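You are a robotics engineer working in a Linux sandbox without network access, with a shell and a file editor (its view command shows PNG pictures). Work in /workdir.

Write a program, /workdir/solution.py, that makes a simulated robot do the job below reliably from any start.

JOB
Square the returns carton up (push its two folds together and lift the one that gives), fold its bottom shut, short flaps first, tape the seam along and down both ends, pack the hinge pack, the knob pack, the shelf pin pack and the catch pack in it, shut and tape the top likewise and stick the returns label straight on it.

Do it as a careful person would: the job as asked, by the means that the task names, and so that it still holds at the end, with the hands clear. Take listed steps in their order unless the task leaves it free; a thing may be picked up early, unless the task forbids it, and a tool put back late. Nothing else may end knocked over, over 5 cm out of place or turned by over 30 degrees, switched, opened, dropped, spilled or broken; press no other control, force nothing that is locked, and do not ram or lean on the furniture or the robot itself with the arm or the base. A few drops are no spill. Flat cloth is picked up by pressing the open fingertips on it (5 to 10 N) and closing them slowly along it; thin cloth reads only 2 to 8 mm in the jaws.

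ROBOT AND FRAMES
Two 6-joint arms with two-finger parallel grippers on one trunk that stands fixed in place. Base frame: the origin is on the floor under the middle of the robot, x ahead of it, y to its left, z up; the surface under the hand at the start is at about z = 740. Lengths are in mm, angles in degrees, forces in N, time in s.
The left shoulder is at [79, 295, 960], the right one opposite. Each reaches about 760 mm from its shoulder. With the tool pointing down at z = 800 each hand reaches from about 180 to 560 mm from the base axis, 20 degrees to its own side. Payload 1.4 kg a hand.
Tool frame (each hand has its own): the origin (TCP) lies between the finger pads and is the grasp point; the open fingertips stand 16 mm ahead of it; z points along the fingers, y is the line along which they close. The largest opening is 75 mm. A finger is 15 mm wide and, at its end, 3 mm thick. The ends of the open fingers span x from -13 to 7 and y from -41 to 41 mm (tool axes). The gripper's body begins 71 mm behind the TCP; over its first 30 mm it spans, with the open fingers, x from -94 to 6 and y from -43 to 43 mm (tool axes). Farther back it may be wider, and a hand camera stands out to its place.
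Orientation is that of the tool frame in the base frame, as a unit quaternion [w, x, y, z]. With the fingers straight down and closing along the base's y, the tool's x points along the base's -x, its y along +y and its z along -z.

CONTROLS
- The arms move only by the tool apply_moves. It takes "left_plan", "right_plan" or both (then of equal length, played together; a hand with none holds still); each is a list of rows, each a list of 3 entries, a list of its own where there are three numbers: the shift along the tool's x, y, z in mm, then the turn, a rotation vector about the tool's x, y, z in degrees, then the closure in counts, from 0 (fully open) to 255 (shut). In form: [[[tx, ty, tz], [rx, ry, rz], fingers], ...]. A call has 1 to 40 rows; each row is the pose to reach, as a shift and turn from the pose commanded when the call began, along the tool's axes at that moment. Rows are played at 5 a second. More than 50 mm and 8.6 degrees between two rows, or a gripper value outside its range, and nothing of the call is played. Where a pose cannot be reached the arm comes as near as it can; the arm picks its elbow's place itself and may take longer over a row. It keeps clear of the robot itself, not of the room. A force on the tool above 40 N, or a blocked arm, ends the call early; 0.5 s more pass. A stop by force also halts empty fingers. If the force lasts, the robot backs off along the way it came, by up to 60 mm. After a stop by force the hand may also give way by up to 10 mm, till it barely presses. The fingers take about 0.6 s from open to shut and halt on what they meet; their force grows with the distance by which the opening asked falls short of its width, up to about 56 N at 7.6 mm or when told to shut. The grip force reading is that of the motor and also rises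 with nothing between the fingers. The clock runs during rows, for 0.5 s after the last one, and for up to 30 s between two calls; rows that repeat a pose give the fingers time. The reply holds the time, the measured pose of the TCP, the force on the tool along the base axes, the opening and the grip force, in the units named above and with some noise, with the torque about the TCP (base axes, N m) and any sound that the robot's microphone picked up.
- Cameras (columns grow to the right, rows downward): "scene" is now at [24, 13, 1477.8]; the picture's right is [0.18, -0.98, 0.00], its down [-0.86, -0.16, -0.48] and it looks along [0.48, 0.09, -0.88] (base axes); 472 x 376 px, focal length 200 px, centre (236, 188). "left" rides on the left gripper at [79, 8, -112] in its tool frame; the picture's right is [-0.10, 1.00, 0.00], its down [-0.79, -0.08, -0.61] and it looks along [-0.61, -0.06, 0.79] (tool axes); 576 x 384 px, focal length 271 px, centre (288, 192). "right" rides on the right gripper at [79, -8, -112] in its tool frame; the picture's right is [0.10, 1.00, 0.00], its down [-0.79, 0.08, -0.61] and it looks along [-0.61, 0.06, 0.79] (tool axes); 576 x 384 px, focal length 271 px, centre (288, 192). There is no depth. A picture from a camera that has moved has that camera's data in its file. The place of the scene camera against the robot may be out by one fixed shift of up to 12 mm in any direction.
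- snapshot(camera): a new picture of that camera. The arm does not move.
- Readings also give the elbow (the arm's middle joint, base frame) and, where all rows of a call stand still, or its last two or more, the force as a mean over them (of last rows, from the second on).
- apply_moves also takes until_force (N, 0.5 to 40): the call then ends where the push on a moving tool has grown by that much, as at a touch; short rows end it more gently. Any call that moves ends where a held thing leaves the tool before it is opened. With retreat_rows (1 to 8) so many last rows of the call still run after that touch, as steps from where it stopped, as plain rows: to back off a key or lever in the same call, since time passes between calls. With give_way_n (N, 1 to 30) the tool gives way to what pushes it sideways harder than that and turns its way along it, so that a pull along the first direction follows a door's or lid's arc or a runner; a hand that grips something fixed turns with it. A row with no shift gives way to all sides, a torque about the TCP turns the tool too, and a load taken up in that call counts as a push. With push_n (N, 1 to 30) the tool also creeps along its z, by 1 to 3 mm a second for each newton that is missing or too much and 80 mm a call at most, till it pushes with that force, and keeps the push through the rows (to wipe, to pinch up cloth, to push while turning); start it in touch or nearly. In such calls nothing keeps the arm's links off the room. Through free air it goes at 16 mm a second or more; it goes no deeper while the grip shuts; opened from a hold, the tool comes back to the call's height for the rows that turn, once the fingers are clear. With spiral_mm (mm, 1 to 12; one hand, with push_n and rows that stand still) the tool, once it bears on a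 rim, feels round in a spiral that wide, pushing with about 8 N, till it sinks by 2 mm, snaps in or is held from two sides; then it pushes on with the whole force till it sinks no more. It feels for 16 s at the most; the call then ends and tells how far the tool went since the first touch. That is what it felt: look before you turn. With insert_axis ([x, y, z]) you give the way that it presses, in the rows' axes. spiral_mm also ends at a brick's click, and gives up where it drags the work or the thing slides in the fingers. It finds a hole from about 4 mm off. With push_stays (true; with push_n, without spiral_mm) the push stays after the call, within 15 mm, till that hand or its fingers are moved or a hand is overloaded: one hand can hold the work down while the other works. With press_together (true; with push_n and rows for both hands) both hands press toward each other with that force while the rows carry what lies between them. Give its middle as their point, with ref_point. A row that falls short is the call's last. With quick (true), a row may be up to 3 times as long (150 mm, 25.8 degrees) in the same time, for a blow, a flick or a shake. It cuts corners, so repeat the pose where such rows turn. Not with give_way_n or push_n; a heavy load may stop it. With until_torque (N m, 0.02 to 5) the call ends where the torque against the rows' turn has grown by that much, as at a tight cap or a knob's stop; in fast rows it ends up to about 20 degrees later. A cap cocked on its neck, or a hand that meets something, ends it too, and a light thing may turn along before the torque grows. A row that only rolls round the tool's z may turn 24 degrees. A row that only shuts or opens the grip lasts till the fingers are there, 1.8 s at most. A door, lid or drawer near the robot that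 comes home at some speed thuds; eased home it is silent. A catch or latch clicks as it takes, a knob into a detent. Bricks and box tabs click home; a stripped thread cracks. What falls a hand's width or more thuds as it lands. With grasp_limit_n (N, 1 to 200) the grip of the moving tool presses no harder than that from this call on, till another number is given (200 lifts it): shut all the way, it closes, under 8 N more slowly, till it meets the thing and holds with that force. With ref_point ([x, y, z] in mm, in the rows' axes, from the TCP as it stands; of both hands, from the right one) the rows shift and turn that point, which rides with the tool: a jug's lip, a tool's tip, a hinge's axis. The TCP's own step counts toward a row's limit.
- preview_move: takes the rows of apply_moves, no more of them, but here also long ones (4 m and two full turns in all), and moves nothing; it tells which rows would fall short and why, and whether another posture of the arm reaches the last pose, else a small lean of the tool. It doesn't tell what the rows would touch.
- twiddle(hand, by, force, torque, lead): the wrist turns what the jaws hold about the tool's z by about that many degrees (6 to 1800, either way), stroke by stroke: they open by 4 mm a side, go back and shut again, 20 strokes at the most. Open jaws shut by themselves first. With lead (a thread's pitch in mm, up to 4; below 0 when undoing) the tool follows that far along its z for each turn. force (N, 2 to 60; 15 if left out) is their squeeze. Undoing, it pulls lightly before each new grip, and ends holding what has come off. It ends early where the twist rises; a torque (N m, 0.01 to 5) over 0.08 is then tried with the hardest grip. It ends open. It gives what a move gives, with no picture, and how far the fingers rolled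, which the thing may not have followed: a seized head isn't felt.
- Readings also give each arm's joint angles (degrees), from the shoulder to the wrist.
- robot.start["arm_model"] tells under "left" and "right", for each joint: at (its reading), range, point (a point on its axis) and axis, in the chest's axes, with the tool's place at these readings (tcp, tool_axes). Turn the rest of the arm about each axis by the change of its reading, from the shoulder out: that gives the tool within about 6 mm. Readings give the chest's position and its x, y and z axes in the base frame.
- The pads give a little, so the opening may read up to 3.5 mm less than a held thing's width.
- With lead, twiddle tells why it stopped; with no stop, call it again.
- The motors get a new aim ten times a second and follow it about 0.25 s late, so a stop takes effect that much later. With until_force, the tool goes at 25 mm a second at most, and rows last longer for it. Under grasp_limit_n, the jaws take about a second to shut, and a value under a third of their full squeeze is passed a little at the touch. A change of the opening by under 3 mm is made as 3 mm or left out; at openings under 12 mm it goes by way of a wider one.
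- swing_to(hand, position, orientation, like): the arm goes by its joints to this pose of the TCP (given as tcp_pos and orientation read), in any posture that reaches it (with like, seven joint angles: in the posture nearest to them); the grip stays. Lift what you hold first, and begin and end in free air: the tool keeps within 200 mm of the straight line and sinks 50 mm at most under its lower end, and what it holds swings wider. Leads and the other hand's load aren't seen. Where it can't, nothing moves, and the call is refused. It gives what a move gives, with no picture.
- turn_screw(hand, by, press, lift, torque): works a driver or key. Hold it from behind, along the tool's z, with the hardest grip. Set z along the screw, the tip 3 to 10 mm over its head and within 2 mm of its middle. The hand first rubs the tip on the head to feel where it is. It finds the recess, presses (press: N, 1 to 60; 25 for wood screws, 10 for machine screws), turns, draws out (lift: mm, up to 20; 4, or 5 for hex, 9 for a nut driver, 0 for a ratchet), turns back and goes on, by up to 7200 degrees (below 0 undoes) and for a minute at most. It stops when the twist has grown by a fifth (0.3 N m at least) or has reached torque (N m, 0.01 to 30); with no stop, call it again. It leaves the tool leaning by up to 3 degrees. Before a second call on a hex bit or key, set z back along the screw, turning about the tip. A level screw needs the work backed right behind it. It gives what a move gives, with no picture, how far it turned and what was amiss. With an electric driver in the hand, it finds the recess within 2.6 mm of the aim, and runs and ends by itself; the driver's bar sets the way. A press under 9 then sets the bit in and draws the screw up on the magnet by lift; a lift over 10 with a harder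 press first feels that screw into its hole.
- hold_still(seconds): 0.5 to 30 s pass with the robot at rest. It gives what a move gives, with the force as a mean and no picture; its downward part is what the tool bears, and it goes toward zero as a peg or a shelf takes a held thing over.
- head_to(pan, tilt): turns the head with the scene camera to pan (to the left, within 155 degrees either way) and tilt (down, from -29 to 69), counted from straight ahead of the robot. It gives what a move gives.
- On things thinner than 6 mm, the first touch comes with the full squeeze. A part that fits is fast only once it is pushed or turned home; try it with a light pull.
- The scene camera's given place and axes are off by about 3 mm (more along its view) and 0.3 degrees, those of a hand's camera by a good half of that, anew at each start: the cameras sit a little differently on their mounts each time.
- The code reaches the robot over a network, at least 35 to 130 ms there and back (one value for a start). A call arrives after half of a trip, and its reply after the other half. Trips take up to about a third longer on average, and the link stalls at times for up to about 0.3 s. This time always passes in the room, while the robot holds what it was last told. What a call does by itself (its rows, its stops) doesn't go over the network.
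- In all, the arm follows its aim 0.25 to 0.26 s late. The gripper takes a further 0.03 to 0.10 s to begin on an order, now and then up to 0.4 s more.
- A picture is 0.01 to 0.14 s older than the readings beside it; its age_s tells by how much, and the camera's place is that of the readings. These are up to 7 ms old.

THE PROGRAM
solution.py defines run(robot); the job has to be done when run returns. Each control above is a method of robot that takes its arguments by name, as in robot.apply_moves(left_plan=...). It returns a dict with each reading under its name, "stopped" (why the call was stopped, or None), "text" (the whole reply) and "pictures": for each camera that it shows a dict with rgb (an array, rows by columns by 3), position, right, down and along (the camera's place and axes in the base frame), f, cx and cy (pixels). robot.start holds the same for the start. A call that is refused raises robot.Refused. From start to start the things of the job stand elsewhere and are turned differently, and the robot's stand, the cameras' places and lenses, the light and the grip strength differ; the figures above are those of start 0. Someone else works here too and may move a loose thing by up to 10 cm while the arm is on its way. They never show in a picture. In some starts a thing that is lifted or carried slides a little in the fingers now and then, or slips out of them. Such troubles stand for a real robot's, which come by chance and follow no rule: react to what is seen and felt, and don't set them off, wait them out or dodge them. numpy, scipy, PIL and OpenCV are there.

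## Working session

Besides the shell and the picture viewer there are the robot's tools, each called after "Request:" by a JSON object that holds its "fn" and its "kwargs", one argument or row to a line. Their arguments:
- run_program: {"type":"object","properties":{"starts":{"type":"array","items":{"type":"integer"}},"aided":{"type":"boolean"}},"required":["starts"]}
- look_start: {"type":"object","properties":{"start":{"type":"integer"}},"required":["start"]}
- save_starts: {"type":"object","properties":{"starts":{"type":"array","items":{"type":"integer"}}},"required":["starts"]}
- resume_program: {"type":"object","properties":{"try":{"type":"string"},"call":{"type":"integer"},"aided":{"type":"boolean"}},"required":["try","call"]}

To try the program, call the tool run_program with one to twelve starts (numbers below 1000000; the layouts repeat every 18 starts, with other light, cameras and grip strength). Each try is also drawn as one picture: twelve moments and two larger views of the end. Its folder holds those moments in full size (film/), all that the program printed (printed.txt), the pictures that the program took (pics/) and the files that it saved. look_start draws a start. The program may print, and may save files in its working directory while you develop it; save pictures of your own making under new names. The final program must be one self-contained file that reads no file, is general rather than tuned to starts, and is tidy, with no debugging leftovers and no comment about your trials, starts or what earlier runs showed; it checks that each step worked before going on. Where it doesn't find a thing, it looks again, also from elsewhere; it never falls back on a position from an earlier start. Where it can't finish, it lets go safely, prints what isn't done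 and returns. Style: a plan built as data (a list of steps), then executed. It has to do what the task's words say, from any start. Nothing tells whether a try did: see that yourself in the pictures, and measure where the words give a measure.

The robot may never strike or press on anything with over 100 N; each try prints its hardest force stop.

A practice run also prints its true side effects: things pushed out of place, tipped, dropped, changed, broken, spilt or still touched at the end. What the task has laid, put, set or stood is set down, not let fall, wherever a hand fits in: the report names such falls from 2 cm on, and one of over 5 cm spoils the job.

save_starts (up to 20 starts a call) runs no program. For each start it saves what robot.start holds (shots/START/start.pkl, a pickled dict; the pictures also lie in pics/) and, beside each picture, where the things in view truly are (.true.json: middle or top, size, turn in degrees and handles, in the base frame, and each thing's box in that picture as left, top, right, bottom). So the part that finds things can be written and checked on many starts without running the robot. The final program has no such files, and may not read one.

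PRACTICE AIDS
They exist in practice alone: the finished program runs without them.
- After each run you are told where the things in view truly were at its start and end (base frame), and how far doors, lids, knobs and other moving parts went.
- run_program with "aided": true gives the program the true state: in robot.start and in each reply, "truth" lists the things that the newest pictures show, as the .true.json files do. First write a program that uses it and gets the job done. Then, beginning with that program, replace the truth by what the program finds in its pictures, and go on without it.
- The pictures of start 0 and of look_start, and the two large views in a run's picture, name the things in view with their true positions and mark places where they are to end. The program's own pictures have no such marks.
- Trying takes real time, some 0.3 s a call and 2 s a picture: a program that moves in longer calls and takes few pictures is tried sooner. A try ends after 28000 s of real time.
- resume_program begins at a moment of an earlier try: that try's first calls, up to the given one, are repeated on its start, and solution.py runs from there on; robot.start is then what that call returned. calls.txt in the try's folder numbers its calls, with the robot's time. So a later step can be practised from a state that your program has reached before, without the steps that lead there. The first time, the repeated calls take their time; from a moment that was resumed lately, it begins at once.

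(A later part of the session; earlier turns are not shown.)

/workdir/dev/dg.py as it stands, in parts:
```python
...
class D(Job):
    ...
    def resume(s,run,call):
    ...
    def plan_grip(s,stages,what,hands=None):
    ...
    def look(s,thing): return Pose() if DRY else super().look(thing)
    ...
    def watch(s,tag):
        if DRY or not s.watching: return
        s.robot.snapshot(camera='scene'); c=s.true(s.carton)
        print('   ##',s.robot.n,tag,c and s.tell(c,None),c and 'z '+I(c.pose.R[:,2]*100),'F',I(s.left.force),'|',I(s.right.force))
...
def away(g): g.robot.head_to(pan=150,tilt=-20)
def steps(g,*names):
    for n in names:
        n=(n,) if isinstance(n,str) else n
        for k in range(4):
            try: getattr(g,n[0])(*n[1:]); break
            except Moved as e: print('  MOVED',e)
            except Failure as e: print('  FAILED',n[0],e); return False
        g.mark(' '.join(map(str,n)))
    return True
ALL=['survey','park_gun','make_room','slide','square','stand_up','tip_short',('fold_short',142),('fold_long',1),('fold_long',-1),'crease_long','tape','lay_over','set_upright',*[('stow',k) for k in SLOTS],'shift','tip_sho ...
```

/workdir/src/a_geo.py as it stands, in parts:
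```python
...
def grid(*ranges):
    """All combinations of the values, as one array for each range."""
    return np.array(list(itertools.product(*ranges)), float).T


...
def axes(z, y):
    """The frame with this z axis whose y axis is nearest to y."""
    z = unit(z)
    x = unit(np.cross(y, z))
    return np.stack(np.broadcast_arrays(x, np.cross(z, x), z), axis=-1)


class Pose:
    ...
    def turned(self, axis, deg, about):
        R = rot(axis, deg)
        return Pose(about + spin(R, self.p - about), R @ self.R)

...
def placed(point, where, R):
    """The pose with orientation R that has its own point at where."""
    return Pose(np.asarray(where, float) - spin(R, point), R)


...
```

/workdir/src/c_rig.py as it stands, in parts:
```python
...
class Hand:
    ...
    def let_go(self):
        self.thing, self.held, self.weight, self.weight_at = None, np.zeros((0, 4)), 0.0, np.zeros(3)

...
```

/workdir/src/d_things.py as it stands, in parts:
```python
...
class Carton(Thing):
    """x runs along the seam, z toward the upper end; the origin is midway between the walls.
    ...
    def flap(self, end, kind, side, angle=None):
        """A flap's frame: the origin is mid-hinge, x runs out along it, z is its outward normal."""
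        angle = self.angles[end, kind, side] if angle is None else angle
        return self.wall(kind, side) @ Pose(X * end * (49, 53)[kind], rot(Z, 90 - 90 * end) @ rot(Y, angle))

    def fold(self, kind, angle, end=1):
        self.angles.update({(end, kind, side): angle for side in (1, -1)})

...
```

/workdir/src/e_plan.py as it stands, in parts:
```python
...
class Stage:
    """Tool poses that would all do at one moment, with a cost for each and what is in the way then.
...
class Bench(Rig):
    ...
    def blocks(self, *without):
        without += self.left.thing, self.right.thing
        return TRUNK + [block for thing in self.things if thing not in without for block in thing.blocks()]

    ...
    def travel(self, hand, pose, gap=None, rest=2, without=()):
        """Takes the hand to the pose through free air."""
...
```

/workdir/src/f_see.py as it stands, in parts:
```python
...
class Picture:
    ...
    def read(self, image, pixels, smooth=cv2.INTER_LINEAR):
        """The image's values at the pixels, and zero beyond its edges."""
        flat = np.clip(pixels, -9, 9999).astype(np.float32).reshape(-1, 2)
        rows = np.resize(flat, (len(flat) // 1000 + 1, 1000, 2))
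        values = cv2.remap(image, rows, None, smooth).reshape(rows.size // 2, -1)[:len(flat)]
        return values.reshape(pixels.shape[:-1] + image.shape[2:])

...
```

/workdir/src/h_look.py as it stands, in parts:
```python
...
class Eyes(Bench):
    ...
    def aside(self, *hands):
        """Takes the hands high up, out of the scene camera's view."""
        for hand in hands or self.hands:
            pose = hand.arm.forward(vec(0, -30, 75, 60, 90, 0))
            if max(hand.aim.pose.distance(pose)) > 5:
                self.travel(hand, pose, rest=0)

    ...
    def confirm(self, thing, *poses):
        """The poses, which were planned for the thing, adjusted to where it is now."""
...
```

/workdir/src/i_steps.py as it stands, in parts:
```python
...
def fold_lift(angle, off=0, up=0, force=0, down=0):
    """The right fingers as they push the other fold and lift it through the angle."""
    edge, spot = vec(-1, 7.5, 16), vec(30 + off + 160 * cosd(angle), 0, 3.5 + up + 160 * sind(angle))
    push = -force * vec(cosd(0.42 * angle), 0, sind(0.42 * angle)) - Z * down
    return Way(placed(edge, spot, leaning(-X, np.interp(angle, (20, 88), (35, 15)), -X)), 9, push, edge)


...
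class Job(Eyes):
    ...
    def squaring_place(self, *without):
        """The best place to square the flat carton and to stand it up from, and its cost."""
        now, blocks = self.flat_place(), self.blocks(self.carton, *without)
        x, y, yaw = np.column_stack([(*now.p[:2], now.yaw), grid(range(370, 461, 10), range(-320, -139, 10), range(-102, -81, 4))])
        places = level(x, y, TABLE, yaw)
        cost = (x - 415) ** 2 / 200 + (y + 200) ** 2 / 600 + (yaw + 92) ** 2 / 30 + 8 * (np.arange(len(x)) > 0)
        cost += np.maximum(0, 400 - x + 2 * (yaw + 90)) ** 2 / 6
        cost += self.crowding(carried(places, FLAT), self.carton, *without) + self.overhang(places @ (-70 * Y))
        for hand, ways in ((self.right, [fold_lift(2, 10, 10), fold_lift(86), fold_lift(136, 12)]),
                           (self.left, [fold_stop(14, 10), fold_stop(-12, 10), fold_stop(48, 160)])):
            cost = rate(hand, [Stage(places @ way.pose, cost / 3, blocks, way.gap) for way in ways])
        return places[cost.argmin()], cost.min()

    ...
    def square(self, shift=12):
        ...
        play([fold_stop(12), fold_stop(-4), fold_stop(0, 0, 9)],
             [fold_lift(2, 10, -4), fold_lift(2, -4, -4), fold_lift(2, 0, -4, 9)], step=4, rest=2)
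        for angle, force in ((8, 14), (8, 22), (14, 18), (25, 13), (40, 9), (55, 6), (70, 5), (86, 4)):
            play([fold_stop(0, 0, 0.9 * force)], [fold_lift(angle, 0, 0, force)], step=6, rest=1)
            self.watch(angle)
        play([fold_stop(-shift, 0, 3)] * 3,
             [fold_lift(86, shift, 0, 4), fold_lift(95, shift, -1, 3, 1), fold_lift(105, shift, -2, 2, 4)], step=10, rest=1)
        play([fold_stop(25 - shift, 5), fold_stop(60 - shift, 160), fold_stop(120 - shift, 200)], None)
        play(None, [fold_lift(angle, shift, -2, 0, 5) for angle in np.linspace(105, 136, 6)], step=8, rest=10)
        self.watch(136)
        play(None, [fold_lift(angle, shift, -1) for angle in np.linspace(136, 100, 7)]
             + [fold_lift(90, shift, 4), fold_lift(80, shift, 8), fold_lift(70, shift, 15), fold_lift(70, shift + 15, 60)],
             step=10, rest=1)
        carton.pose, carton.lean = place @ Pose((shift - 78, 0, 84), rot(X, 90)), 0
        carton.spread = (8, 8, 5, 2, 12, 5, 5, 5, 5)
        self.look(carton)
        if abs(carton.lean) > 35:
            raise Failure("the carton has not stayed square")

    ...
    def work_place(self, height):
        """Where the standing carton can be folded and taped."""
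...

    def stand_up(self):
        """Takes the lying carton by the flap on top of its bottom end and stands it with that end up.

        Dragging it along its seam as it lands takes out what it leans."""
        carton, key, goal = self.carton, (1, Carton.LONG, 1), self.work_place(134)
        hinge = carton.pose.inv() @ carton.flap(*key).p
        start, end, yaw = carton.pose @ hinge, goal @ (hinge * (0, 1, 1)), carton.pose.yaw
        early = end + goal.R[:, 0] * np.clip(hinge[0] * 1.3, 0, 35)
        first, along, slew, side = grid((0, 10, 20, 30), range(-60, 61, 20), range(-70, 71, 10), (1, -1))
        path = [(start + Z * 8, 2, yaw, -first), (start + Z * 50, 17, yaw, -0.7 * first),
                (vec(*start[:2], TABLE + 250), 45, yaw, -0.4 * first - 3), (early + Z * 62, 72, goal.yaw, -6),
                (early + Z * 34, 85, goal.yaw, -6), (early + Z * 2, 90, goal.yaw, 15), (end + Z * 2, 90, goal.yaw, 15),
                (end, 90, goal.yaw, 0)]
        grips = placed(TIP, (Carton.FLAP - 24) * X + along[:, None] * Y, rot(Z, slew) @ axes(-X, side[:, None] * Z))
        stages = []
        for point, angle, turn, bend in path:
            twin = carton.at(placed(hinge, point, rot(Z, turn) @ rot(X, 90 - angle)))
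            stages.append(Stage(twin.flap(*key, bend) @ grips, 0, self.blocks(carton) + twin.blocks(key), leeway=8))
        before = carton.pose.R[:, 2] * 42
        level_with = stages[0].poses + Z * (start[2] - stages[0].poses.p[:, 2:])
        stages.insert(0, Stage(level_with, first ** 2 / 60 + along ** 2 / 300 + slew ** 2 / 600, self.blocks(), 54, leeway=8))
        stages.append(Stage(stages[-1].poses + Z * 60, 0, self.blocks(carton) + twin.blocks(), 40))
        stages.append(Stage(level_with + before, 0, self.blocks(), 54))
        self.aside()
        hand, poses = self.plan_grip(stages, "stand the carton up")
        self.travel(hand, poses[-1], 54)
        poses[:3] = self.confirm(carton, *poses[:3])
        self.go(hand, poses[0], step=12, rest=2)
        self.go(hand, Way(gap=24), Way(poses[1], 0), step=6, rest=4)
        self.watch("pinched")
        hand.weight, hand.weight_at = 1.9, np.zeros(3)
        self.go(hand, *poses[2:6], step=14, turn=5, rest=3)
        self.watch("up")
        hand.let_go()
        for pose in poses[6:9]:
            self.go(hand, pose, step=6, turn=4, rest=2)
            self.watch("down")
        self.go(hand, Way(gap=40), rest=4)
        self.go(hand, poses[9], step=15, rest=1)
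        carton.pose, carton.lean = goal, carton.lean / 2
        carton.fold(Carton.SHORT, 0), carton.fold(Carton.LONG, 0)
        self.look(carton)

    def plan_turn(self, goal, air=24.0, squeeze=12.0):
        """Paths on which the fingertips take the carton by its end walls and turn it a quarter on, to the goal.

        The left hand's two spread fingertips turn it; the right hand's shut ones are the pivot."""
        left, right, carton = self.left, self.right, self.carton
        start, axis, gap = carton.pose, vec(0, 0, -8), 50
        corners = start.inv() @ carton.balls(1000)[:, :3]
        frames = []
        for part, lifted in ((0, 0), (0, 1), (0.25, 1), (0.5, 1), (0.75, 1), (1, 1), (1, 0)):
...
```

Request:
{"fn": "run_program", "kwargs": {
  "starts": [5,13,1],
  "aided": true
}}

```text
start 5: the program crashed; ended at 7 s after 4 calls; force stops 0; side effects: none; picture: runs/085_start5/film.png
truly, at the start (base frame, mm): returns carton middle [393.0, -97.0, 742.0], turned -90.0 degrees; hinge pack middle [292.0, 218.0, 760.0], turned 31.0 degrees; returns carton inside top [346.0, -97.0, 823.0], turned -90.0 degrees; knob pack middle [344.0, 339.0, 759.0], turned 170.0 degrees; shelf pin pack middle [500.0, 291.0, 755.0], turned 85.0 degrees; catch pack middle [422.0, 123.0, 757.0], turned 173.0 degrees; returns label middle [558.0, 144.0, 815.0], turned -94.0 degrees; returns carton left bottom flap middle [304.0, -67.0, 748.0], turned to 0.0 degrees (shut 90.0, open 0.0); returns carton front bottom flap middle [300.0, -97.0, 742.0], turned to 0.0 degrees (shut 90.0, open 0.0); returns carton left wall middle [394.0, -67.0, 748.0], turned to 2.0 degrees (shut 90.0, open 0.0); returns carton back bottom flap middle [299.0, -257.0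, 751.0], turned to 0.0 degrees (shut 90.0, open 0.0); returns carton back wall middle [393.0, -257.0, 751.0], turned to 178.0 degrees (shut 90.0, open 0.0); returns carton left top flap middle [483.0, -67.0, 748.0], turned to 0.0 degrees (shut 90.0, open 0.0); returns carton front top flap middle [487.0, -97.0, 742.0], turned to 0.0 degrees (shut 90.0, open 0.0); returns carton back top flap middle [487.0, -257.0, 751.0], turned to 0.0 degrees (shut 90.0, open 0.0); label feeder middle [583.0, 142.0, 777.0], turned -94.0 degrees
truly, at the end (base frame, mm): returns carton middle [393.0, -97.0, 742.0], turned -90.0 degrees; hinge pack middle [292.0, 218.0, 760.0], turned 31.0 degrees; returns carton inside top [346.0, -97.0, 823.0], turned -90.0 degrees; knob pack middle [344.0, 339.0, 759.0], turned 170.0 degrees; shelf pin pack middle [500.0, 291.0, 755.0], turned 85.0 degrees; catch pack middle [422.0, 123.0, 757.0], turned 173.0 degrees; returns label middle [558.0, 144.0, 815.0], turned -94.0 degrees; returns carton left bottom flap middle [304.0, -67.0, 748.0], turned to 0.0 degrees (shut 90.0, open 0.0); returns carton front bottom flap middle [300.0, -97.0, 742.0], turned to 0.0 degrees (shut 90.0, open 0.0); returns carton left wall middle [394.0, -67.0, 748.0], turned to 2.0 degrees (shut 90.0, open 0.0); returns carton left top flap middle [483.0, -67.0, 748.0], turned to 0.0 degrees (shut 90.0, open 0.0); returns carton front top flap middle [487.0, -97.0, 742.0], turned to 0.0 degrees (shut 90.0, open 0.0); label feeder middle [583.0, 142.0, 777.0], turned -94.0 degrees; returns carton back bottom flap middle [299.0, -257.0, 751.0], turned to 0.0 degrees (shut 90.0, open 0.0); returns carton back wall middle [393.0, -257.0, 751.0], turned to 178.0 degrees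 (shut 90.0, open 0.0); returns carton back top flap middle [487.0, -257.0, 751.0], turned to 0.0 degrees (shut 90.0, open 0.0)
truly, parts that move: returns carton left bottom flap turns from 90 (shut) to 0 (open) degrees: 0 at the start, 0 to 0 on the way, 0 at the end; returns carton front bottom flap turns from 90 (shut) to 0 (open) degrees: 0 at the start, 0 to 0 on the way, 0 at the end; returns carton left wall turns from 90 (shut) to 0 (open) degrees: 2 at the start, 2 to 2 on the way, 2 at the end; returns carton back bottom flap turns from 90 (shut) to 0 (open) degrees: 0 at the start, 0 to 0 on the way, 0 at the end; returns carton back wall turns from 90 (shut) to 0 (open) degrees: 178 at the start, 178 to 178 on the way, 178 at the end; returns carton left top flap turns from 90 (shut) to 0 (open) degrees: 0 at the start, 0 to 0 on the way, 0 at the end; returns carton front top flap turns from 90 (shut) to 0 (open) degrees: 0 at the start, 0 to 0 on the way, 0 at the end; returns carton back top flap turns from 90 (shut) to 0 (open) degrees: 0 at the start, 0 to 0 on the way, 0 at the end
Traceback (most recent call last):
  File "solution.py", line 5, in run
    steps(g,*ALL[:6]); print(g.reading['clock'])
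    ~~~~~^^^^^^^^^^^^
  File "/workdir/dev/dg.py", line 167, in steps
    try: getattr(g,n[0])(*n[1:]); break
         ~~~~~~~~~~~~~~~^^^^^^^^
  File "/workdir/dev/dg.py", line 141, in survey
    super().survey(); s.surveyed=True
    ~~~~~~~~~~~~~~^^
  File "/workdir/src/h_look.py", line 88, in survey
    pictures = self.tour()
  File "/workdir/src/h_look.py", line 64, in tour
    pictures.append(self.picture(hand.name))
                    ~~~~~~~~~~~~^^^^^^^^^^^
  File "/workdir/src/h_look.py", line 36, in picture
    return Picture(self.take(self.robot.snapshot(camera=camera))["pictures"][camera], camera, self)
                   ~~~~~~~~~^^^^^^^^^^^^^^^^^^^^^^^^^^^^^^^^^^^^
  File "/workdir/src/c_rig.py", line 88, in take
    hand.update(reading)
    ~~~~~~~~~~~^^^^^^^^^
  File "/workdir/src/c_rig.py", line 40, in update
    self.q = np.delete(np.array(reading[self.name + "_joint angles"], float), 2)
                                ~~~~~~~^^^^^^^^^^^^^^^^^^^^^^^^^^^^^
KeyError: 'left_joint angles'

start 13: the program crashed; ended at 7 s after 4 calls; force stops 0; side effects: none; picture: runs/085_start13/film.png
truly, at the start (base frame, mm): returns carton middle [327.0, -31.0, 742.0], turned -2.0 degrees; hinge pack middle [272.0, 242.0, 760.0], turned -152.0 degrees; returns carton inside top [325.0, -78.0, 823.0], turned -2.0 degrees; knob pack middle [445.0, 404.0, 759.0], turned -2.0 degrees; shelf pin pack middle [399.0, 165.0, 755.0], turned -36.0 degrees; catch pack middle [264.0, 356.0, 757.0], turned 121.0 degrees; returns label middle [530.0, 177.0, 815.0], turned -79.0 degrees; returns carton left wall middle [297.0, -30.0, 748.0], turned to 2.0 degrees (shut 90.0, open 0.0); returns carton left bottom flap middle [294.0, -120.0, 748.0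], turned to 0.0 degrees (shut 90.0, open 0.0); returns carton left top flap middle [299.0, 60.0, 748.0], turned to 0.0 degrees (shut 90.0, open 0.0); returns carton front bottom flap middle [324.0, -125.0, 742.0], turned to 0.0 degrees (shut 90.0, open 0.0); returns carton front top flap middle [330.0, 63.0, 742.0], turned to 0.0 degrees (shut 90.0, open 0.0); returns carton back wall middle [486.0, -36.0, 751.0], turned to 178.0 degrees (shut 90.0, open 0.0); returns carton back bottom flap middle [483.0, -130.0, 751.0], turned to 0.0 degrees (shut 90.0, open 0.0); returns carton back top flap middle [489.0, 58.0, 751.0], turned to 0.0 degrees (shut 90.0, open 0.0); label feeder middle [555.0, 182.0, 777.0], turned -79.0 degrees
truly, at the end (base frame, mm): returns carton middle [327.0, -31.0, 742.0], turned -2.0 degrees; hinge pack middle [272.0, 242.0, 760.0], turned -152.0 degrees; returns carton inside top [325.0, -78.0, 823.0], turned -2.0 degrees; knob pack middle [445.0, 404.0, 759.0], turned -2.0 degrees; shelf pin pack middle [399.0, 165.0, 755.0], turned -36.0 degrees; returns label middle [530.0, 177.0, 815.0], turned -79.0 degrees; returns carton left top flap middle [299.0, 60.0, 748.0], turned to 0.0 degrees (shut 90.0, open 0.0); returns carton front top flap middle [330.0, 63.0, 742.0], turned to 0.0 degrees (shut 90.0, open 0.0); returns carton left wall middle [297.0, -30.0, 748.0], turned to 2.0 degrees (shut 90.0, open 0.0); returns carton left bottom flap middle [294.0, -120.0, 748.0], turned to 0.0 degrees (shut 90.0, open 0.0); returns carton back top flap middle [489.0, 58.0, 751.0], turned to 0.0 degrees (shut 90.0, open 0.0); returns carton front bottom flap middle [324.0, -125.0, 742.0], turned to 0.0 degrees (shut 90.0, open 0.0); returns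 carton back wall middle [486.0, -36.0, 751.0], turned to 178.0 degrees (shut 90.0, open 0.0); label feeder middle [555.0, 182.0, 777.0], turned -79.0 degrees; returns carton back bottom flap middle [483.0, -130.0, 751.0], turned to 0.0 degrees (shut 90.0, open 0.0)
truly, parts that move: returns carton left wall turns from 90 (shut) to 0 (open) degrees: 2 at the start, 2 to 2 on the way, 2 at the end; returns carton left bottom flap turns from 90 (shut) to 0 (open) degrees: 0 at the start, 0 to 0 on the way, 0 at the end; returns carton left top flap turns from 90 (shut) to 0 (open) degrees: 0 at the start, 0 to 0 on the way, 0 at the end; returns carton front bottom flap turns from 90 (shut) to 0 (open) degrees: 0 at the start, 0 to 0 on the way, 0 at the end; returns carton front top flap turns from 90 (shut) to 0 (open) degrees: 0 at the start, 0 to 0 on the way, 0 at the end; returns carton back wall turns from 90 (shut) to 0 (open) degrees: 178 at the start, 178 to 178 on the way, 178 at the end; returns carton back bottom flap turns from 90 (shut) to 0 (open) degrees: 0 at the start, 0 to 0 on the way, 0 at the end; returns carton back top flap turns from 90 (shut) to 0 (open) degrees: 0 at the start, 0 to 0 on the way, 0 at the end
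Traceback (most recent call last):
  File "solution.py", line 5, in run
    steps(g,*ALL[:6]); print(g.reading['clock'])
    ~~~~~^^^^^^^^^^^^
  File "/workdir/dev/dg.py", line 167, in steps
    try: getattr(g,n[0])(*n[1:]); break
         ~~~~~~~~~~~~~~~^^^^^^^^
  File "/workdir/dev/dg.py", line 141, in survey
    super().survey(); s.surveyed=True
    ~~~~~~~~~~~~~~^^
  File "/workdir/src/h_look.py", line 88, in survey
    pictures = self.tour()
  File "/workdir/src/h_look.py", line 64, in tour
    pictures.append(self.picture(hand.name))
                    ~~~~~~~~~~~~^^^^^^^^^^^
  File "/workdir/src/h_look.py", line 36, in picture
    return Picture(self.take(self.robot.snapshot(camera=camera))["pictures"][camera], camera, self)
                   ~~~~~~~~~^^^^^^^^^^^^^^^^^^^^^^^^^^^^^^^^^^^^
  File "/workdir/src/c_rig.py", line 88, in take
    hand.update(reading)
    ~~~~~~~~~~~^^^^^^^^^
  File "/workdir/src/c_rig.py", line 40, in update
    self.q = np.delete(np.array(reading[self.name + "_joint angles"], float), 2)
                                ~~~~~~~^^^^^^^^^^^^^^^^^^^^^^^^^^^^^
KeyError: 'left_joint angles'

start 1: the program crashed; ended at 6 s after 4 calls; force stops 0; side effects: none; picture: runs/085_start1/film.png
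truly, at the start (base frame, mm): returns carton middle [297.0, -224.0, 742.0], turned -53.0 degrees; hinge pack middle [470.0, 201.0, 760.0], turned -104.0 degrees; returns carton inside top [259.0, -252.0, 823.0], turned -53.0 degrees; knob pack middle [254.0, 265.0, 759.0], turned -139.0 degrees; shelf pin pack middle [241.0, 73.0, 755.0], turned -28.0 degrees; catch pack middle [359.0, 131.0, 757.0], turned 85.0 degrees; returns label middle [464.0, 65.0, 815.0], turned -94.0 degrees; returns carton left top flap middle [351.0, -146.0, 748.0], turned to 0.0 degrees (shut 90.0, open 0.0); returns carton left wall middle [279.0, -200.0, 748.0], turned to 2.0 degrees (shut 90.0, open 0.0); returns carton front top flap middle [372.0, -168.0, 742.0], turned to 0.0 degrees (shut 90.0, open 0.0); returns carton left bottom flap middle [207.0, -254.0, 748.0], turned to 0.0 degrees (shut 90.0, open 0.0); returns carton front bottom flap middle [222.0, -280.0, 742.0], turned to 0.0 degrees (shut 90.0, open 0.0); label feeder middle [490.0, 63.0, 777.0], turned -94.0 degrees; returns carton back wall middle [392.0, -353.0, 751.0], turned to 178.0 degrees (shut 90.0, open 0.0); returns carton back top flap middle [468.0, -296.0, 751.0], turned to 0.0 degrees (shut 90.0, open 0.0); returns carton back bottom flap middle [317.0, -409.0, 751.0], turned to 0.0 degrees (shut 90.0, open 0.0)
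truly, at the end (base frame, mm): hinge pack middle [470.0, 201.0, 760.0], turned -104.0 degrees; returns carton inside top [259.0, -252.0, 823.0], turned -53.0 degrees; knob pack middle [254.0, 265.0, 759.0], turned -139.0 degrees; shelf pin pack middle [241.0, 73.0, 755.0], turned -28.0 degrees; catch pack middle [359.0, 131.0, 757.0], turned 85.0 degrees; returns label middle [464.0, 65.0, 815.0], turned -94.0 degrees; label feeder middle [490.0, 63.0, 777.0], turned -94.0 degrees; returns carton left top flap middle [351.0, -146.0, 748.0], turned to 0.0 degrees (shut 90.0, open 0.0); returns carton front top flap middle [372.0, -168.0, 742.0], turned to 0.0 degrees (shut 90.0, open 0.0); returns carton left wall middle [279.0, -200.0, 748.0], turned to 2.0 degrees (shut 90.0, open 0.0); returns carton left bottom flap middle [207.0, -254.0, 748.0], turned to 0.0 degrees (shut 90.0, open 0.0); returns carton front bottom flap middle [222.0, -280.0, 742.0], turned to 0.0 degrees (shut 90.0, open 0.0)
truly, parts that move: returns carton left top flap turns from 90 (shut) to 0 (open) degrees: 0 at the start, 0 to 0 on the way, 0 at the end; returns carton left wall turns from 90 (shut) to 0 (open) degrees: 2 at the start, 2 to 2 on the way, 2 at the end; returns carton front top flap turns from 90 (shut) to 0 (open) degrees: 0 at the start, 0 to 0 on the way, 0 at the end; returns carton left bottom flap turns from 90 (shut) to 0 (open) degrees: 0 at the start, 0 to 0 on the way, 0 at the end; returns carton front bottom flap turns from 90 (shut) to 0 (open) degrees: 0 at the start, 0 to 0 on the way, 0 at the end; returns carton back wall turns from 90 (shut) to 0 (open) degrees: 178 at the start, 178 to 178 on the way, 178 at the end; returns carton back top flap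 turns from 90 (shut) to 0 (open) degrees: 0 at the start, 0 to 0 on the way, 0 at the end; returns carton back bottom flap turns from 90 (shut) to 0 (open) degrees: 0 at the start, 0 to 0 on the way, 0 at the end
Traceback (most recent call last):
  File "solution.py", line 5, in run
    steps(g,*ALL[:6]); print(g.reading['clock'])
    ~~~~~^^^^^^^^^^^^
  File "/workdir/dev/dg.py", line 167, in steps
    try: getattr(g,n[0])(*n[1:]); break
         ~~~~~~~~~~~~~~~^^^^^^^^
  File "/workdir/dev/dg.py", line 141, in survey
    super().survey(); s.surveyed=True
    ~~~~~~~~~~~~~~^^
  File "/workdir/src/h_look.py", line 88, in survey
    pictures = self.tour()
  File "/workdir/src/h_look.py", line 64, in tour
    pictures.append(self.picture(hand.name))
                    ~~~~~~~~~~~~^^^^^^^^^^^
  File "/workdir/src/h_look.py", line 36, in picture
    return Picture(self.take(self.robot.snapshot(camera=camera))["pictures"][camera], camera, self)
                   ~~~~~~~~~^^^^^^^^^^^^^^^^^^^^^^^^^^^^^^^^^^^^
  File "/workdir/src/c_rig.py", line 88, in take
    hand.update(reading)
    ~~~~~~~~~~~^^^^^^^^^
  File "/workdir/src/c_rig.py", line 40, in update
    self.q = np.delete(np.array(reading[self.name + "_joint angles"], float), 2)
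                                ~~~~~~~^^^^^^^^^^^^^^^^^^^^^^^^^^^^^
KeyError: 'left_joint angles'
```

```bash
cd /workdir; for k in 3 2 1; do ./lg $k 170; done
```

```text
/workdir/runs/085_start1
/workdir/runs/085_start13
/workdir/runs/085_start5cat: /workdir/runs/085_start1/log.txt: No such file or directory
cat: /workdir/runs/085_start13/log.txt: No such file or directory
cat: /workdir/runs/085_start5/log.txt: No such file or directory
```

```bash
cd /workdir; sed -i 's/Picture(self.take(self.robot.snapshot(camera=camera))\["pictures"\]/Picture(self.robot.snapshot(camera=camera)["pictures"]/' src/h_look.py; python3 - <<'E'
p='dev/dg.py'; s=open(p).read()
s=s.replace("""            except Failure as e: print('  FAILED',n[0],e); return False
""","""            except Failure as e: print('  FAILED',n[0],e); return False
            except Exception: import traceback; print(traceback.format_exc()[-900:]); return False
""")
open(p,'w').write(s)
E
rm -rf runs/085*
```

```text
(no output)
```

Request:
{"fn": "run_program", "kwargs": {
  "starts": [5],
  "aided": true
}}

```text
start 5: the program ran to its end; ended at 237 s after 115 calls; force stops 0; side effects: none; picture: runs/086_start5/film.png
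truly, at the start (base frame, mm): returns carton middle [393.0, -97.0, 742.0], turned -90.0 degrees; hinge pack middle [292.0, 218.0, 760.0], turned 31.0 degrees; returns carton inside top [346.0, -97.0, 823.0], turned -90.0 degrees; knob pack middle [344.0, 339.0, 759.0], turned 170.0 degrees; shelf pin pack middle [500.0, 291.0, 755.0], turned 85.0 degrees; catch pack middle [422.0, 123.0, 757.0], turned 173.0 degrees; returns label middle [558.0, 144.0, 815.0], turned -94.0 degrees; returns carton left bottom flap middle [304.0, -67.0, 748.0], turned to 0.0 degrees (shut 90.0, open 0.0); returns carton front bottom flap middle [300.0, -97.0, 742.0], turned to 0.0 degrees (shut 90.0, open 0.0); returns carton left wall middle [394.0, -67.0, 748.0], turned to 2.0 degrees (shut 90.0, open 0.0); returns carton back bottom flap middle [299.0, -257.0, 751.0], turned to 0.0 degrees (shut 90.0, open 0.0); returns carton back wall middle [393.0, -257.0, 751.0], turned to 178.0 degrees (shut 90.0, open 0.0); returns carton left top flap middle [483.0, -67.0, 748.0], turned to 0.0 degrees (shut 90.0, open 0.0); returns carton front top flap middle [487.0, -97.0, 742.0], turned to 0.0 degrees (shut 90.0, open 0.0); returns carton back top flap middle [487.0, -257.0, 751.0], turned to 0.0 degrees (shut 90.0, open 0.0); label feeder middle [583.0, 142.0, 777.0], turned -94.0 degrees
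truly, at the end (base frame, mm): returns carton back bottom flap middle [528.0, -120.0, 968.0], turned to -5.9 degrees (shut 90.0, open 0.0); returns carton left bottom flap middle [415.0, -19.0, 964.0], turned to -1.3 degrees (shut 90.0, open 0.0); returns carton front bottom flap middle [361.0, -135.0, 968.0], turned to 0.2 degrees (shut 90.0, open 0.0); returns carton right bottom flap middle [470.0, -237.0, 964.0], turned to -0.0 degrees (shut 90.0, open 0.0); returns carton right wall middle [471.0, -237.0, 874.0], turned to 80.2 degrees (shut 90.0, open 0.0); carton leaflet middle [745.0, -219.0, 873.0], turned -85.0 degrees
truly, parts that move: returns carton left bottom flap turns from 90 (shut) to 0 (open) degrees: 0 at the start, -2.3 to 0 on the way, -1.3 at the end; returns carton front bottom flap turns from 90 (shut) to 0 (open) degrees: 0 at the start, 0 to 0.3 on the way, 0.2 at the end; returns carton left wall turns from 90 (shut) to 0 (open) degrees: 2 at the start, 2 to 135 on the way, 80.2 at the end; returns carton back bottom flap turns from 90 (shut) to 0 (open) degrees: 0 at the start, -20.1 to 0.7 on the way, -5.9 at the end; returns carton back wall turns from 90 (shut) to 0 (open) degrees: 178 at the start, 45 to 178 on the way, 99.8 at the end; returns carton left top flap turns from 90 (shut) to 0 (open) degrees: 0 at the start, -11.3 to 4 on the way, -1.3 at the end; returns carton front top flap turns from 90 (shut) to 0 (open) degrees: 0 at the start, 0 to 12.7 on the way, 0.4 at the end; returns carton back top flap turns from 90 (shut) to 0 (open) degrees: 0 at the start, 0 to 0.1 on the way, 0.1 at the end
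```

```bash
cd /workdir; ./lg 1 170
```

```text
/workdir/runs/086_start5
  gauge 8 -1 0 -0.1 errs 2 1 1 0 1 0 1 1
== survey at call 34, clock 71, real 97, cpu 40
   look 37 sr 0.82 tape g 405 -487 769 y-16 ERR -1 1 0|0 0 0 moved 1 0
   look 42 sr 0.79 tape g 410 -490 826 y-16 ERR 3 -0 -0|0 1 -1 moved 6 1
      slip 6 1 gap 21.9/55
   look 45 sr 0.78 tape g 344 -666 828 y19 ERR -0 -1 1|-2 2 -1 tilt1 moved 4 1
      slip 5 1 gap 21.9/55
   look 51 sr 0.81 tape g 345 -659 769 y20 ERR -0 0 0|-0 0 0 moved 6 0
== park_gun at call 51, clock 124, real 148, cpu 42
== make_room at call 51, clock 124, real 148, cpu 43
   look 52 s 0.76 carton 402 -178 746 y-91 [88 0 0 0 0] ERR 0 -0 -2|-1 0 -0 [0 0 0 0 0] moved 1 0
   look 57 slr 0.73 carton 403 -178 746 y-90 [88 0 0 0 0] ERR 1 -0 0|-1 0 -0 [0 0 0 0 0] moved 1 0
   look 63 slr 0.70 carton 427 -201 746 y-90 [88 0 0 0 0] ERR 1 2 0|-1 0 -0 [0 0 0 0 0] moved 6 0
== slide at call 63, clock 144, real 171, cpu 46
   look 68 slr 0.70 carton 426 -202 746 y-91 [88 0 0 0 0] ERR 0 1 0|-1 0 -1 [0 0 0 0 0] moved 1 0
   ## 72 8 carton 426 -201 753 y-90 [85 -0 0 0 0] z -100 -1 -1 F -4 14 0 | 2 -15 -3
   ## 74 8 carton 424 -200 753 y-89 [84 0 0 0 0] z -100 -2 0 F -5 23 2 | 1 -22 -1
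   ## 76 14 carton 425 -199 759 y-89 [79 0 0 0 0] z -100 -2 0 F 2 16 3 | 2 -18 -0
   ## 78 25 carton 424 -194 776 y-89 [67 0 0 0 0] z -100 -2 0 F -0 13 1 | 2 -15 2
   ## 80 40 carton 425 -181 796 y-90 [50 0 0 0 0] z -100 -1 0 F -2 8 2 | 0 -10 3
   ## 82 55 carton 425 -166 810 y-90 [35 0 0 0 0] z -100 -1 0 F -4 9 2 | 2 -6 3
   ## 84 70 carton 424 -146 820 y-90 [18 0 0 0 0] z -100 -1 0 F -1 6 1 | 1 -4 4
   ## 86 86 carton 425 -124 825 y-90 [1 0 0 0 0] z -100 0 0 F -3 3 2 | 3 -3 3
   ## 90 136 carton 426 -78 799 y-91 [-45 0 0 0 0] z -100 2 0 F 2 -0 0 | -1 -4 12
   look 94 slr 0.66 carton 425 -140 824 y-91 [3 1 0 -0 -1] ERR -1 -2 0|-1 0 0 [0 1 0 -0 -1] moved 5 0
== square at call 94, clock 197, real 247, cpu 48
  grip l stand the carton up: cost 54 room 20 31 38 55 39 31 41 40 34 27 16 clear 6 24 13 8 6 6 6 6 7 40 16
   look 99 sl 0.77 carton 427 -148 824 y-91 [-1 5 -3 1 2] ERR -1 -10 1|-1 0 0 [-5 5 -3 1 1] moved 9 0
      (truth used)
   ## 102 pinched carton 417 -136 837 y-94 [11 0 0 -20 0] z -99 7 15 F 1 1 -3 | -1 -1 0
   ## 104 up carton 464 -129 900 y-87 [11 0 -0 -13 0] z -25 3 97 F -6 2 -1 | 0 -1 1
   ## 106 down carton 438 -136 905 y-86 [21 0 -1 -11 0] z -28 13 95 F -1 4 28 | -0 -0 1
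   ## 108 down carton 440 -135 906 y-86 [21 0 -1 -11 0] z -28 14 95 F 0 2 27 | 0 -0 -1
   ## 110 down carton 460 -131 890 y-86 [9 0 -2 -4 0] z -12 9 99 F -2 1 5 | -0 -0 1
   look 114 sl 0.71 carton 451 -128 874 y-76 [9 -1 1 -5 2] ERR -1 1 -0|0 0 1 [-1 -1 3 1 1] moved 11 10
== stand_up at call 114, clock 233, real 294, cpu 50
232.8
```

```bash
cd /workdir; python3 - <<'E'
p='src/i_steps.py'; s=open(p).read()
s=s.replace("np.linspace(105, 136, 6)], step=8, rest=10)","np.linspace(105, 152, 8)], step=8, rest=10)").replace("np.linspace(136, 100, 7)","np.linspace(152, 100, 9)").replace("fold_lift(136, 12)","fold_lift(152, 12)")
old=s[s.index("    def stand_up"):s.index("    def plan_turn")]
new='''    def stand_up(self):
        """Takes the lying carton by the flap on top of its bottom end and stands it with that end up."""
        carton, key, goal = self.carton, (1, Carton.LONG, 1), self.work_place(134)
        hinge, yaw = carton.pose.inv() @ carton.flap(*key).p, carton.pose.yaw
        start, foot = carton.pose @ hinge, goal @ (0, -82, -134)
        first, along, slew, side = grid((0, 10, 20, 30), range(-60, 61, 20), range(-70, 71, 10), (1, -1))
        path = [(placed(hinge, point, rot(Z, yaw) @ rot(X, 90 - angle)), bend) for point, angle, bend in (
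            (start + Z * 8, 2, -first), (start + Z * 50, 17, -0.7 * first), (vec(*start[:2], TABLE + 250), 45, -0.4 * first - 3))]
        path += [(goal.turned(goal.R[:, 0], tilt, foot) + Z * up, bend)
                 for tilt, up, bend in ((15, 24, -10), (14, 2, -10), (7, 0, -5), (0, 0, 0))]
        grips = placed(TIP, (Carton.FLAP - 24) * X + along[:, None] * Y, rot(Z, slew) @ axes(-X, side[:, None] * Z))
        stages = [Stage(twin.flap(*key, bend) @ grips, 0, self.blocks(carton) + twin.blocks(key), leeway=8)
                  for pose, bend in path for twin in [carton.at(pose)]]
        beside = stages[0].poses + Z * (start[2] - stages[0].poses.p[:, 2:])
        stages = [Stage(beside + carton.pose.R[:, 2] * 42, 0, self.blocks(), 54),
                  Stage(beside, first ** 2 / 60 + along ** 2 / 300 + slew ** 2 / 600, self.blocks(), 54, leeway=8), *stages,
                  Stage(stages[-1].poses + Z * 60, 0, self.blocks(carton) + carton.at(goal).blocks(), 40)]
        self.aside()
        hand, poses = self.plan_grip(stages, "stand the carton up")
        self.travel(hand, poses[0], 54)
        poses[1:4] = self.confirm(carton, *poses[1:4])
        self.go(hand, poses[1], step=12, rest=2)
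        self.go(hand, Way(gap=24), Way(poses[2], 0), step=6, rest=4)
        self.watch("pinched")
        hand.weight, hand.weight_at = 1.9, np.zeros(3)
        self.go(hand, *poses[3:6], step=14, turn=5, rest=3)
        self.watch("up")
        hand.let_go()
        for pose in poses[6:9]:
            self.go(hand, pose, step=6, turn=4, rest=2)
            self.watch("down")
        self.go(hand, Way(gap=40), rest=4)
        self.go(hand, poses[9], step=15, rest=1)
        carton.pose = goal
        carton.fold(Carton.SHORT, 0), carton.fold(Carton.LONG, 0)
        self.look(carton)

'''
s=s.replace(old,new)
open(p,'w').write(s)
E
cat > mk <<'E'
#!/bin/bash
# mk RUN CALL FROM TO : solution.py that resumes
cat > /workdir/solution.py <<EOF
import sys; sys.path.insert(0,'/workdir/dev')
from dg import *
def run(robot):
    g=D(robot); L,R=g.hands; g.watching=${W:-True}; g.cheat=${C:-True}
    $( [ "$1" != "-" ] && echo "g.resume('$1',$2)" )
    ${PRE}
    steps(g,*ALL[$3:$4]); print(g.reading['clock'])
    ${POST}
    away(g)
EOF
E
chmod +x mk; ./mk - 0 0 8; ./dr 5;  ./mk 086 63 4 11
```

```text
#### layout 5
= survey = park_gun 350 -660 769 20 = make_room = slide 410 -210 746 -90 = square   grip l stand the carton up: cost 52 room 16 18 29 36 54 39 38 36 34 23 clear 12 6 24 13 8 7 7 6 6 40
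= stand_up 450 -130 874 -86 = tip_short   plan l fold the flaps: cost 31 room 53 53 53 40 43 47 46 clear 36 16 16 16 16 15 8
= fold_short 142 164.0
```

Request:
{"fn": "resume_program", "kwargs": {
  "try": "086_start5",
  "call": 63,
  "aided": true
}}

```text
start 5: the program ran to its end; ended at 192 s after 27 calls; force stops 1, the hardest at 45 N; side effects: returns right is still touched; picture: runs/087_start5/film.png
truly, at the start (base frame, mm): returns carton middle [393.0, -97.0, 742.0], turned -90.0 degrees; hinge pack middle [292.0, 218.0, 760.0], turned 31.0 degrees; returns carton inside top [346.0, -97.0, 823.0], turned -90.0 degrees; knob pack middle [344.0, 339.0, 759.0], turned 170.0 degrees; shelf pin pack middle [500.0, 291.0, 755.0], turned 85.0 degrees; catch pack middle [422.0, 123.0, 757.0], turned 173.0 degrees; returns label middle [558.0, 144.0, 815.0], turned -94.0 degrees; returns carton left bottom flap middle [304.0, -67.0, 748.0], turned to 0.0 degrees (shut 90.0, open 0.0); returns carton front bottom flap middle [300.0, -97.0, 742.0], turned to 0.0 degrees (shut 90.0, open 0.0); returns carton left wall middle [394.0, -67.0, 748.0], turned to 2.0 degrees (shut 90.0, open 0.0); returns carton back bottom flap middle [299.0, -257.0, 751.0], turned to 0.0 degrees (shut 90.0, open 0.0); returns carton back wall middle [393.0, -257.0, 751.0], turned to 178.0 degrees (shut 90.0, open 0.0); returns carton left top flap middle [483.0, -67.0, 748.0], turned to 0.0 degrees (shut 90.0, open 0.0); returns carton front top flap middle [487.0, -97.0, 742.0], turned to 0.0 degrees (shut 90.0, open 0.0); returns carton back top flap middle [487.0, -257.0, 751.0], turned to 0.0 degrees (shut 90.0, open 0.0); label feeder middle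 [583.0, 142.0, 777.0], turned -94.0 degrees
truly, at the end (base frame, mm): returns carton middle [416.0, -136.0, 742.0], turned -92.0 degrees; returns carton inside top [369.0, -135.0, 823.0], turned -92.0 degrees; catch pack middle [422.0, 123.0, 757.0], turned 173.0 degrees; returns label middle [558.0, 144.0, 815.0], turned -94.0 degrees; returns carton right wall middle [415.0, -191.0, 801.0], turned to 135.0 degrees (shut 90.0, open 0.0); returns carton right bottom flap middle [325.0, -188.0, 801.0], turned to 0.0 degrees (shut 90.0, open 0.0); returns carton right top flap middle [505.0, -194.0, 801.0], turned to -0.0 degrees (shut 90.0, open 0.0); returns carton back wall middle [419.0, -23.0, 858.0], turned to 45.0 degrees (shut 90.0, open 0.0); returns carton back bottom flap middle [326.0, -20.0, 858.0], turned to 0.0 degrees (shut 90.0, open 0.0); returns carton back top flap middle [513.0, -26.0, 858.0], turned to 0.0 degrees (shut 90.0, open 0.0); returns carton front bottom flap middle [323.0, -134.0, 742.0], turned to 0.4 degrees (shut 90.0, open 0.0); returns carton front top flap middle [510.0, -139.0, 742.0], turned to 0.0 degrees (shut 90.0, open 0.0); returns carton left wall middle [421.0, 32.0, 799.0], turned to 135.0 degrees (shut 90.0, open 0.0); returns carton left bottom flap middle [331.0, 34.0, 799.0], turned to 0.0 degrees (shut 90.0, open 0.0); returns carton left top flap middle [511.0, 28.0, 799.0], turned to 1.1 degrees (shut 90.0, open 0.0); label feeder middle [583.0, 142.0, 777.0], turned -94.0 degrees
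truly, parts that move: returns carton left bottom flap turns from 90 (shut) to 0 (open) degrees: 0 at the start, 0 to 0 on the way, 0 at the end; returns carton front bottom flap turns from 90 (shut) to 0 (open) degrees: 0 at the start, 0 to 0.4 on the way, 0.4 at the end; returns carton left wall turns from 90 (shut) to 0 (open) degrees: 2 at the start, 2 to 135 on the way, 135 at the end; returns carton back bottom flap turns from 90 (shut) to 0 (open) degrees: 0 at the start, 0 to 0 on the way, 0 at the end; returns carton back wall turns from 90 (shut) to 0 (open) degrees: 178 at the start, 45 to 178 on the way, 45 at the end; returns carton left top flap turns from 90 (shut) to 0 (open) degrees: 0 at the start, 0 to 3.8 on the way, 1.1 at the end; returns carton front top flap turns from 90 (shut) to 0 (open) degrees: 0 at the start, 0 to 0 on the way, 0 at the end; returns carton back top flap turns from 90 (shut) to 0 (open) degrees: 0 at the start, 0 to 0 on the way, 0 at the end
```

```bash
cd /workdir; ./lg 1 170 | tail -n +11
```

```text
[89] r p=421 -148 870 e=-0 -1 -1|-0 0 0 F=-2 -4 7 g=10/0 q=16 36 83 60 77 18
    STOP 89 stopped in row 21 (right hand): the force on the tool passed its limit at 45 N (the readings are from after the stop); the commanded pose is now the measured 
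  FAILED square a move was cut short: stopped in row 21 (right hand): the force on the tool passed its limit at 45 N (the readings are from after the stop); the commanded
189.1
```

```bash
cd /workdir; sed -i 's/np.linspace(105, 152, 8)/np.linspace(105, 136, 6)/; s/np.linspace(152, 100, 9)/np.linspace(136, 100, 7)/; s/fold_lift(152, 12)/fold_lift(136, 12)/' src/i_steps.py; ./mk 086 94 5 12
```

```text
(no output)
```

Request:
{"fn": "resume_program", "kwargs": {
  "try": "086_start5",
  "call": 94,
  "aided": true
}}

```text
start 5: the program ran to its end; ended at 465 s after 161 calls; force stops 0; side effects: none; picture: runs/088_start5/film.png
truly, at the start (base frame, mm): returns carton middle [393.0, -97.0, 742.0], turned -90.0 degrees; hinge pack middle [292.0, 218.0, 760.0], turned 31.0 degrees; returns carton inside top [346.0, -97.0, 823.0], turned -90.0 degrees; knob pack middle [344.0, 339.0, 759.0], turned 170.0 degrees; shelf pin pack middle [500.0, 291.0, 755.0], turned 85.0 degrees; catch pack middle [422.0, 123.0, 757.0], turned 173.0 degrees; returns label middle [558.0, 144.0, 815.0], turned -94.0 degrees; returns carton left bottom flap middle [304.0, -67.0, 748.0], turned to 0.0 degrees (shut 90.0, open 0.0); returns carton front bottom flap middle [300.0, -97.0, 742.0], turned to 0.0 degrees (shut 90.0, open 0.0); returns carton left wall middle [394.0, -67.0, 748.0], turned to 2.0 degrees (shut 90.0, open 0.0); returns carton back bottom flap middle [299.0, -257.0, 751.0], turned to 0.0 degrees (shut 90.0, open 0.0); returns carton back wall middle [393.0, -257.0, 751.0], turned to 178.0 degrees (shut 90.0, open 0.0); returns carton left top flap middle [483.0, -67.0, 748.0], turned to 0.0 degrees (shut 90.0, open 0.0); returns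 carton front top flap middle [487.0, -97.0, 742.0], turned to 0.0 degrees (shut 90.0, open 0.0); returns carton back top flap middle [487.0, -257.0, 751.0], turned to 0.0 degrees (shut 90.0, open 0.0); label feeder middle [583.0, 142.0, 777.0], turned -94.0 degrees
truly, at the end (base frame, mm): returns carton middle [357.0, -141.0, 874.0], turned -75.0 degrees; returns carton inside top [436.0, -119.0, 921.0], turned -75.0 degrees; red tape gun middle [335.0, -659.0, 769.0], turned 21.0 degrees
truly, parts that move: returns carton left bottom flap turns from 90 (shut) to 0 (open) degrees: 0 at the start, -0.2 to 147.4 on the way, 90 at the end; returns carton front bottom flap turns from 90 (shut) to 0 (open) degrees: 0 at the start, -10.8 to 90.3 on the way, 90.3 at the end; returns carton left wall turns from 90 (shut) to 0 (open) degrees: 2 at the start, 2 to 135 on the way, 89.5 at the end; returns carton back bottom flap turns from 90 (shut) to 0 (open) degrees: 0 at the start, -19.8 to 90.3 on the way, 90.3 at the end; returns carton back wall turns from 90 (shut) to 0 (open) degrees: 178 at the start, 45 to 178 on the way, 90.5 at the end; returns carton left top flap turns from 90 (shut) to 0 (open) degrees: 0 at the start, -0.9 to 4 on the way, -0.9 at the end; returns carton front top flap turns from 90 (shut) to 0 (open) degrees: 0 at the start, -1.5 to 12.4 on the way, -0.4 at the end; returns carton back top flap turns from 90 (shut) to 0 (open) degrees: 0 at the start, 0 to 2.5 on the way, 1.9 at the end
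```

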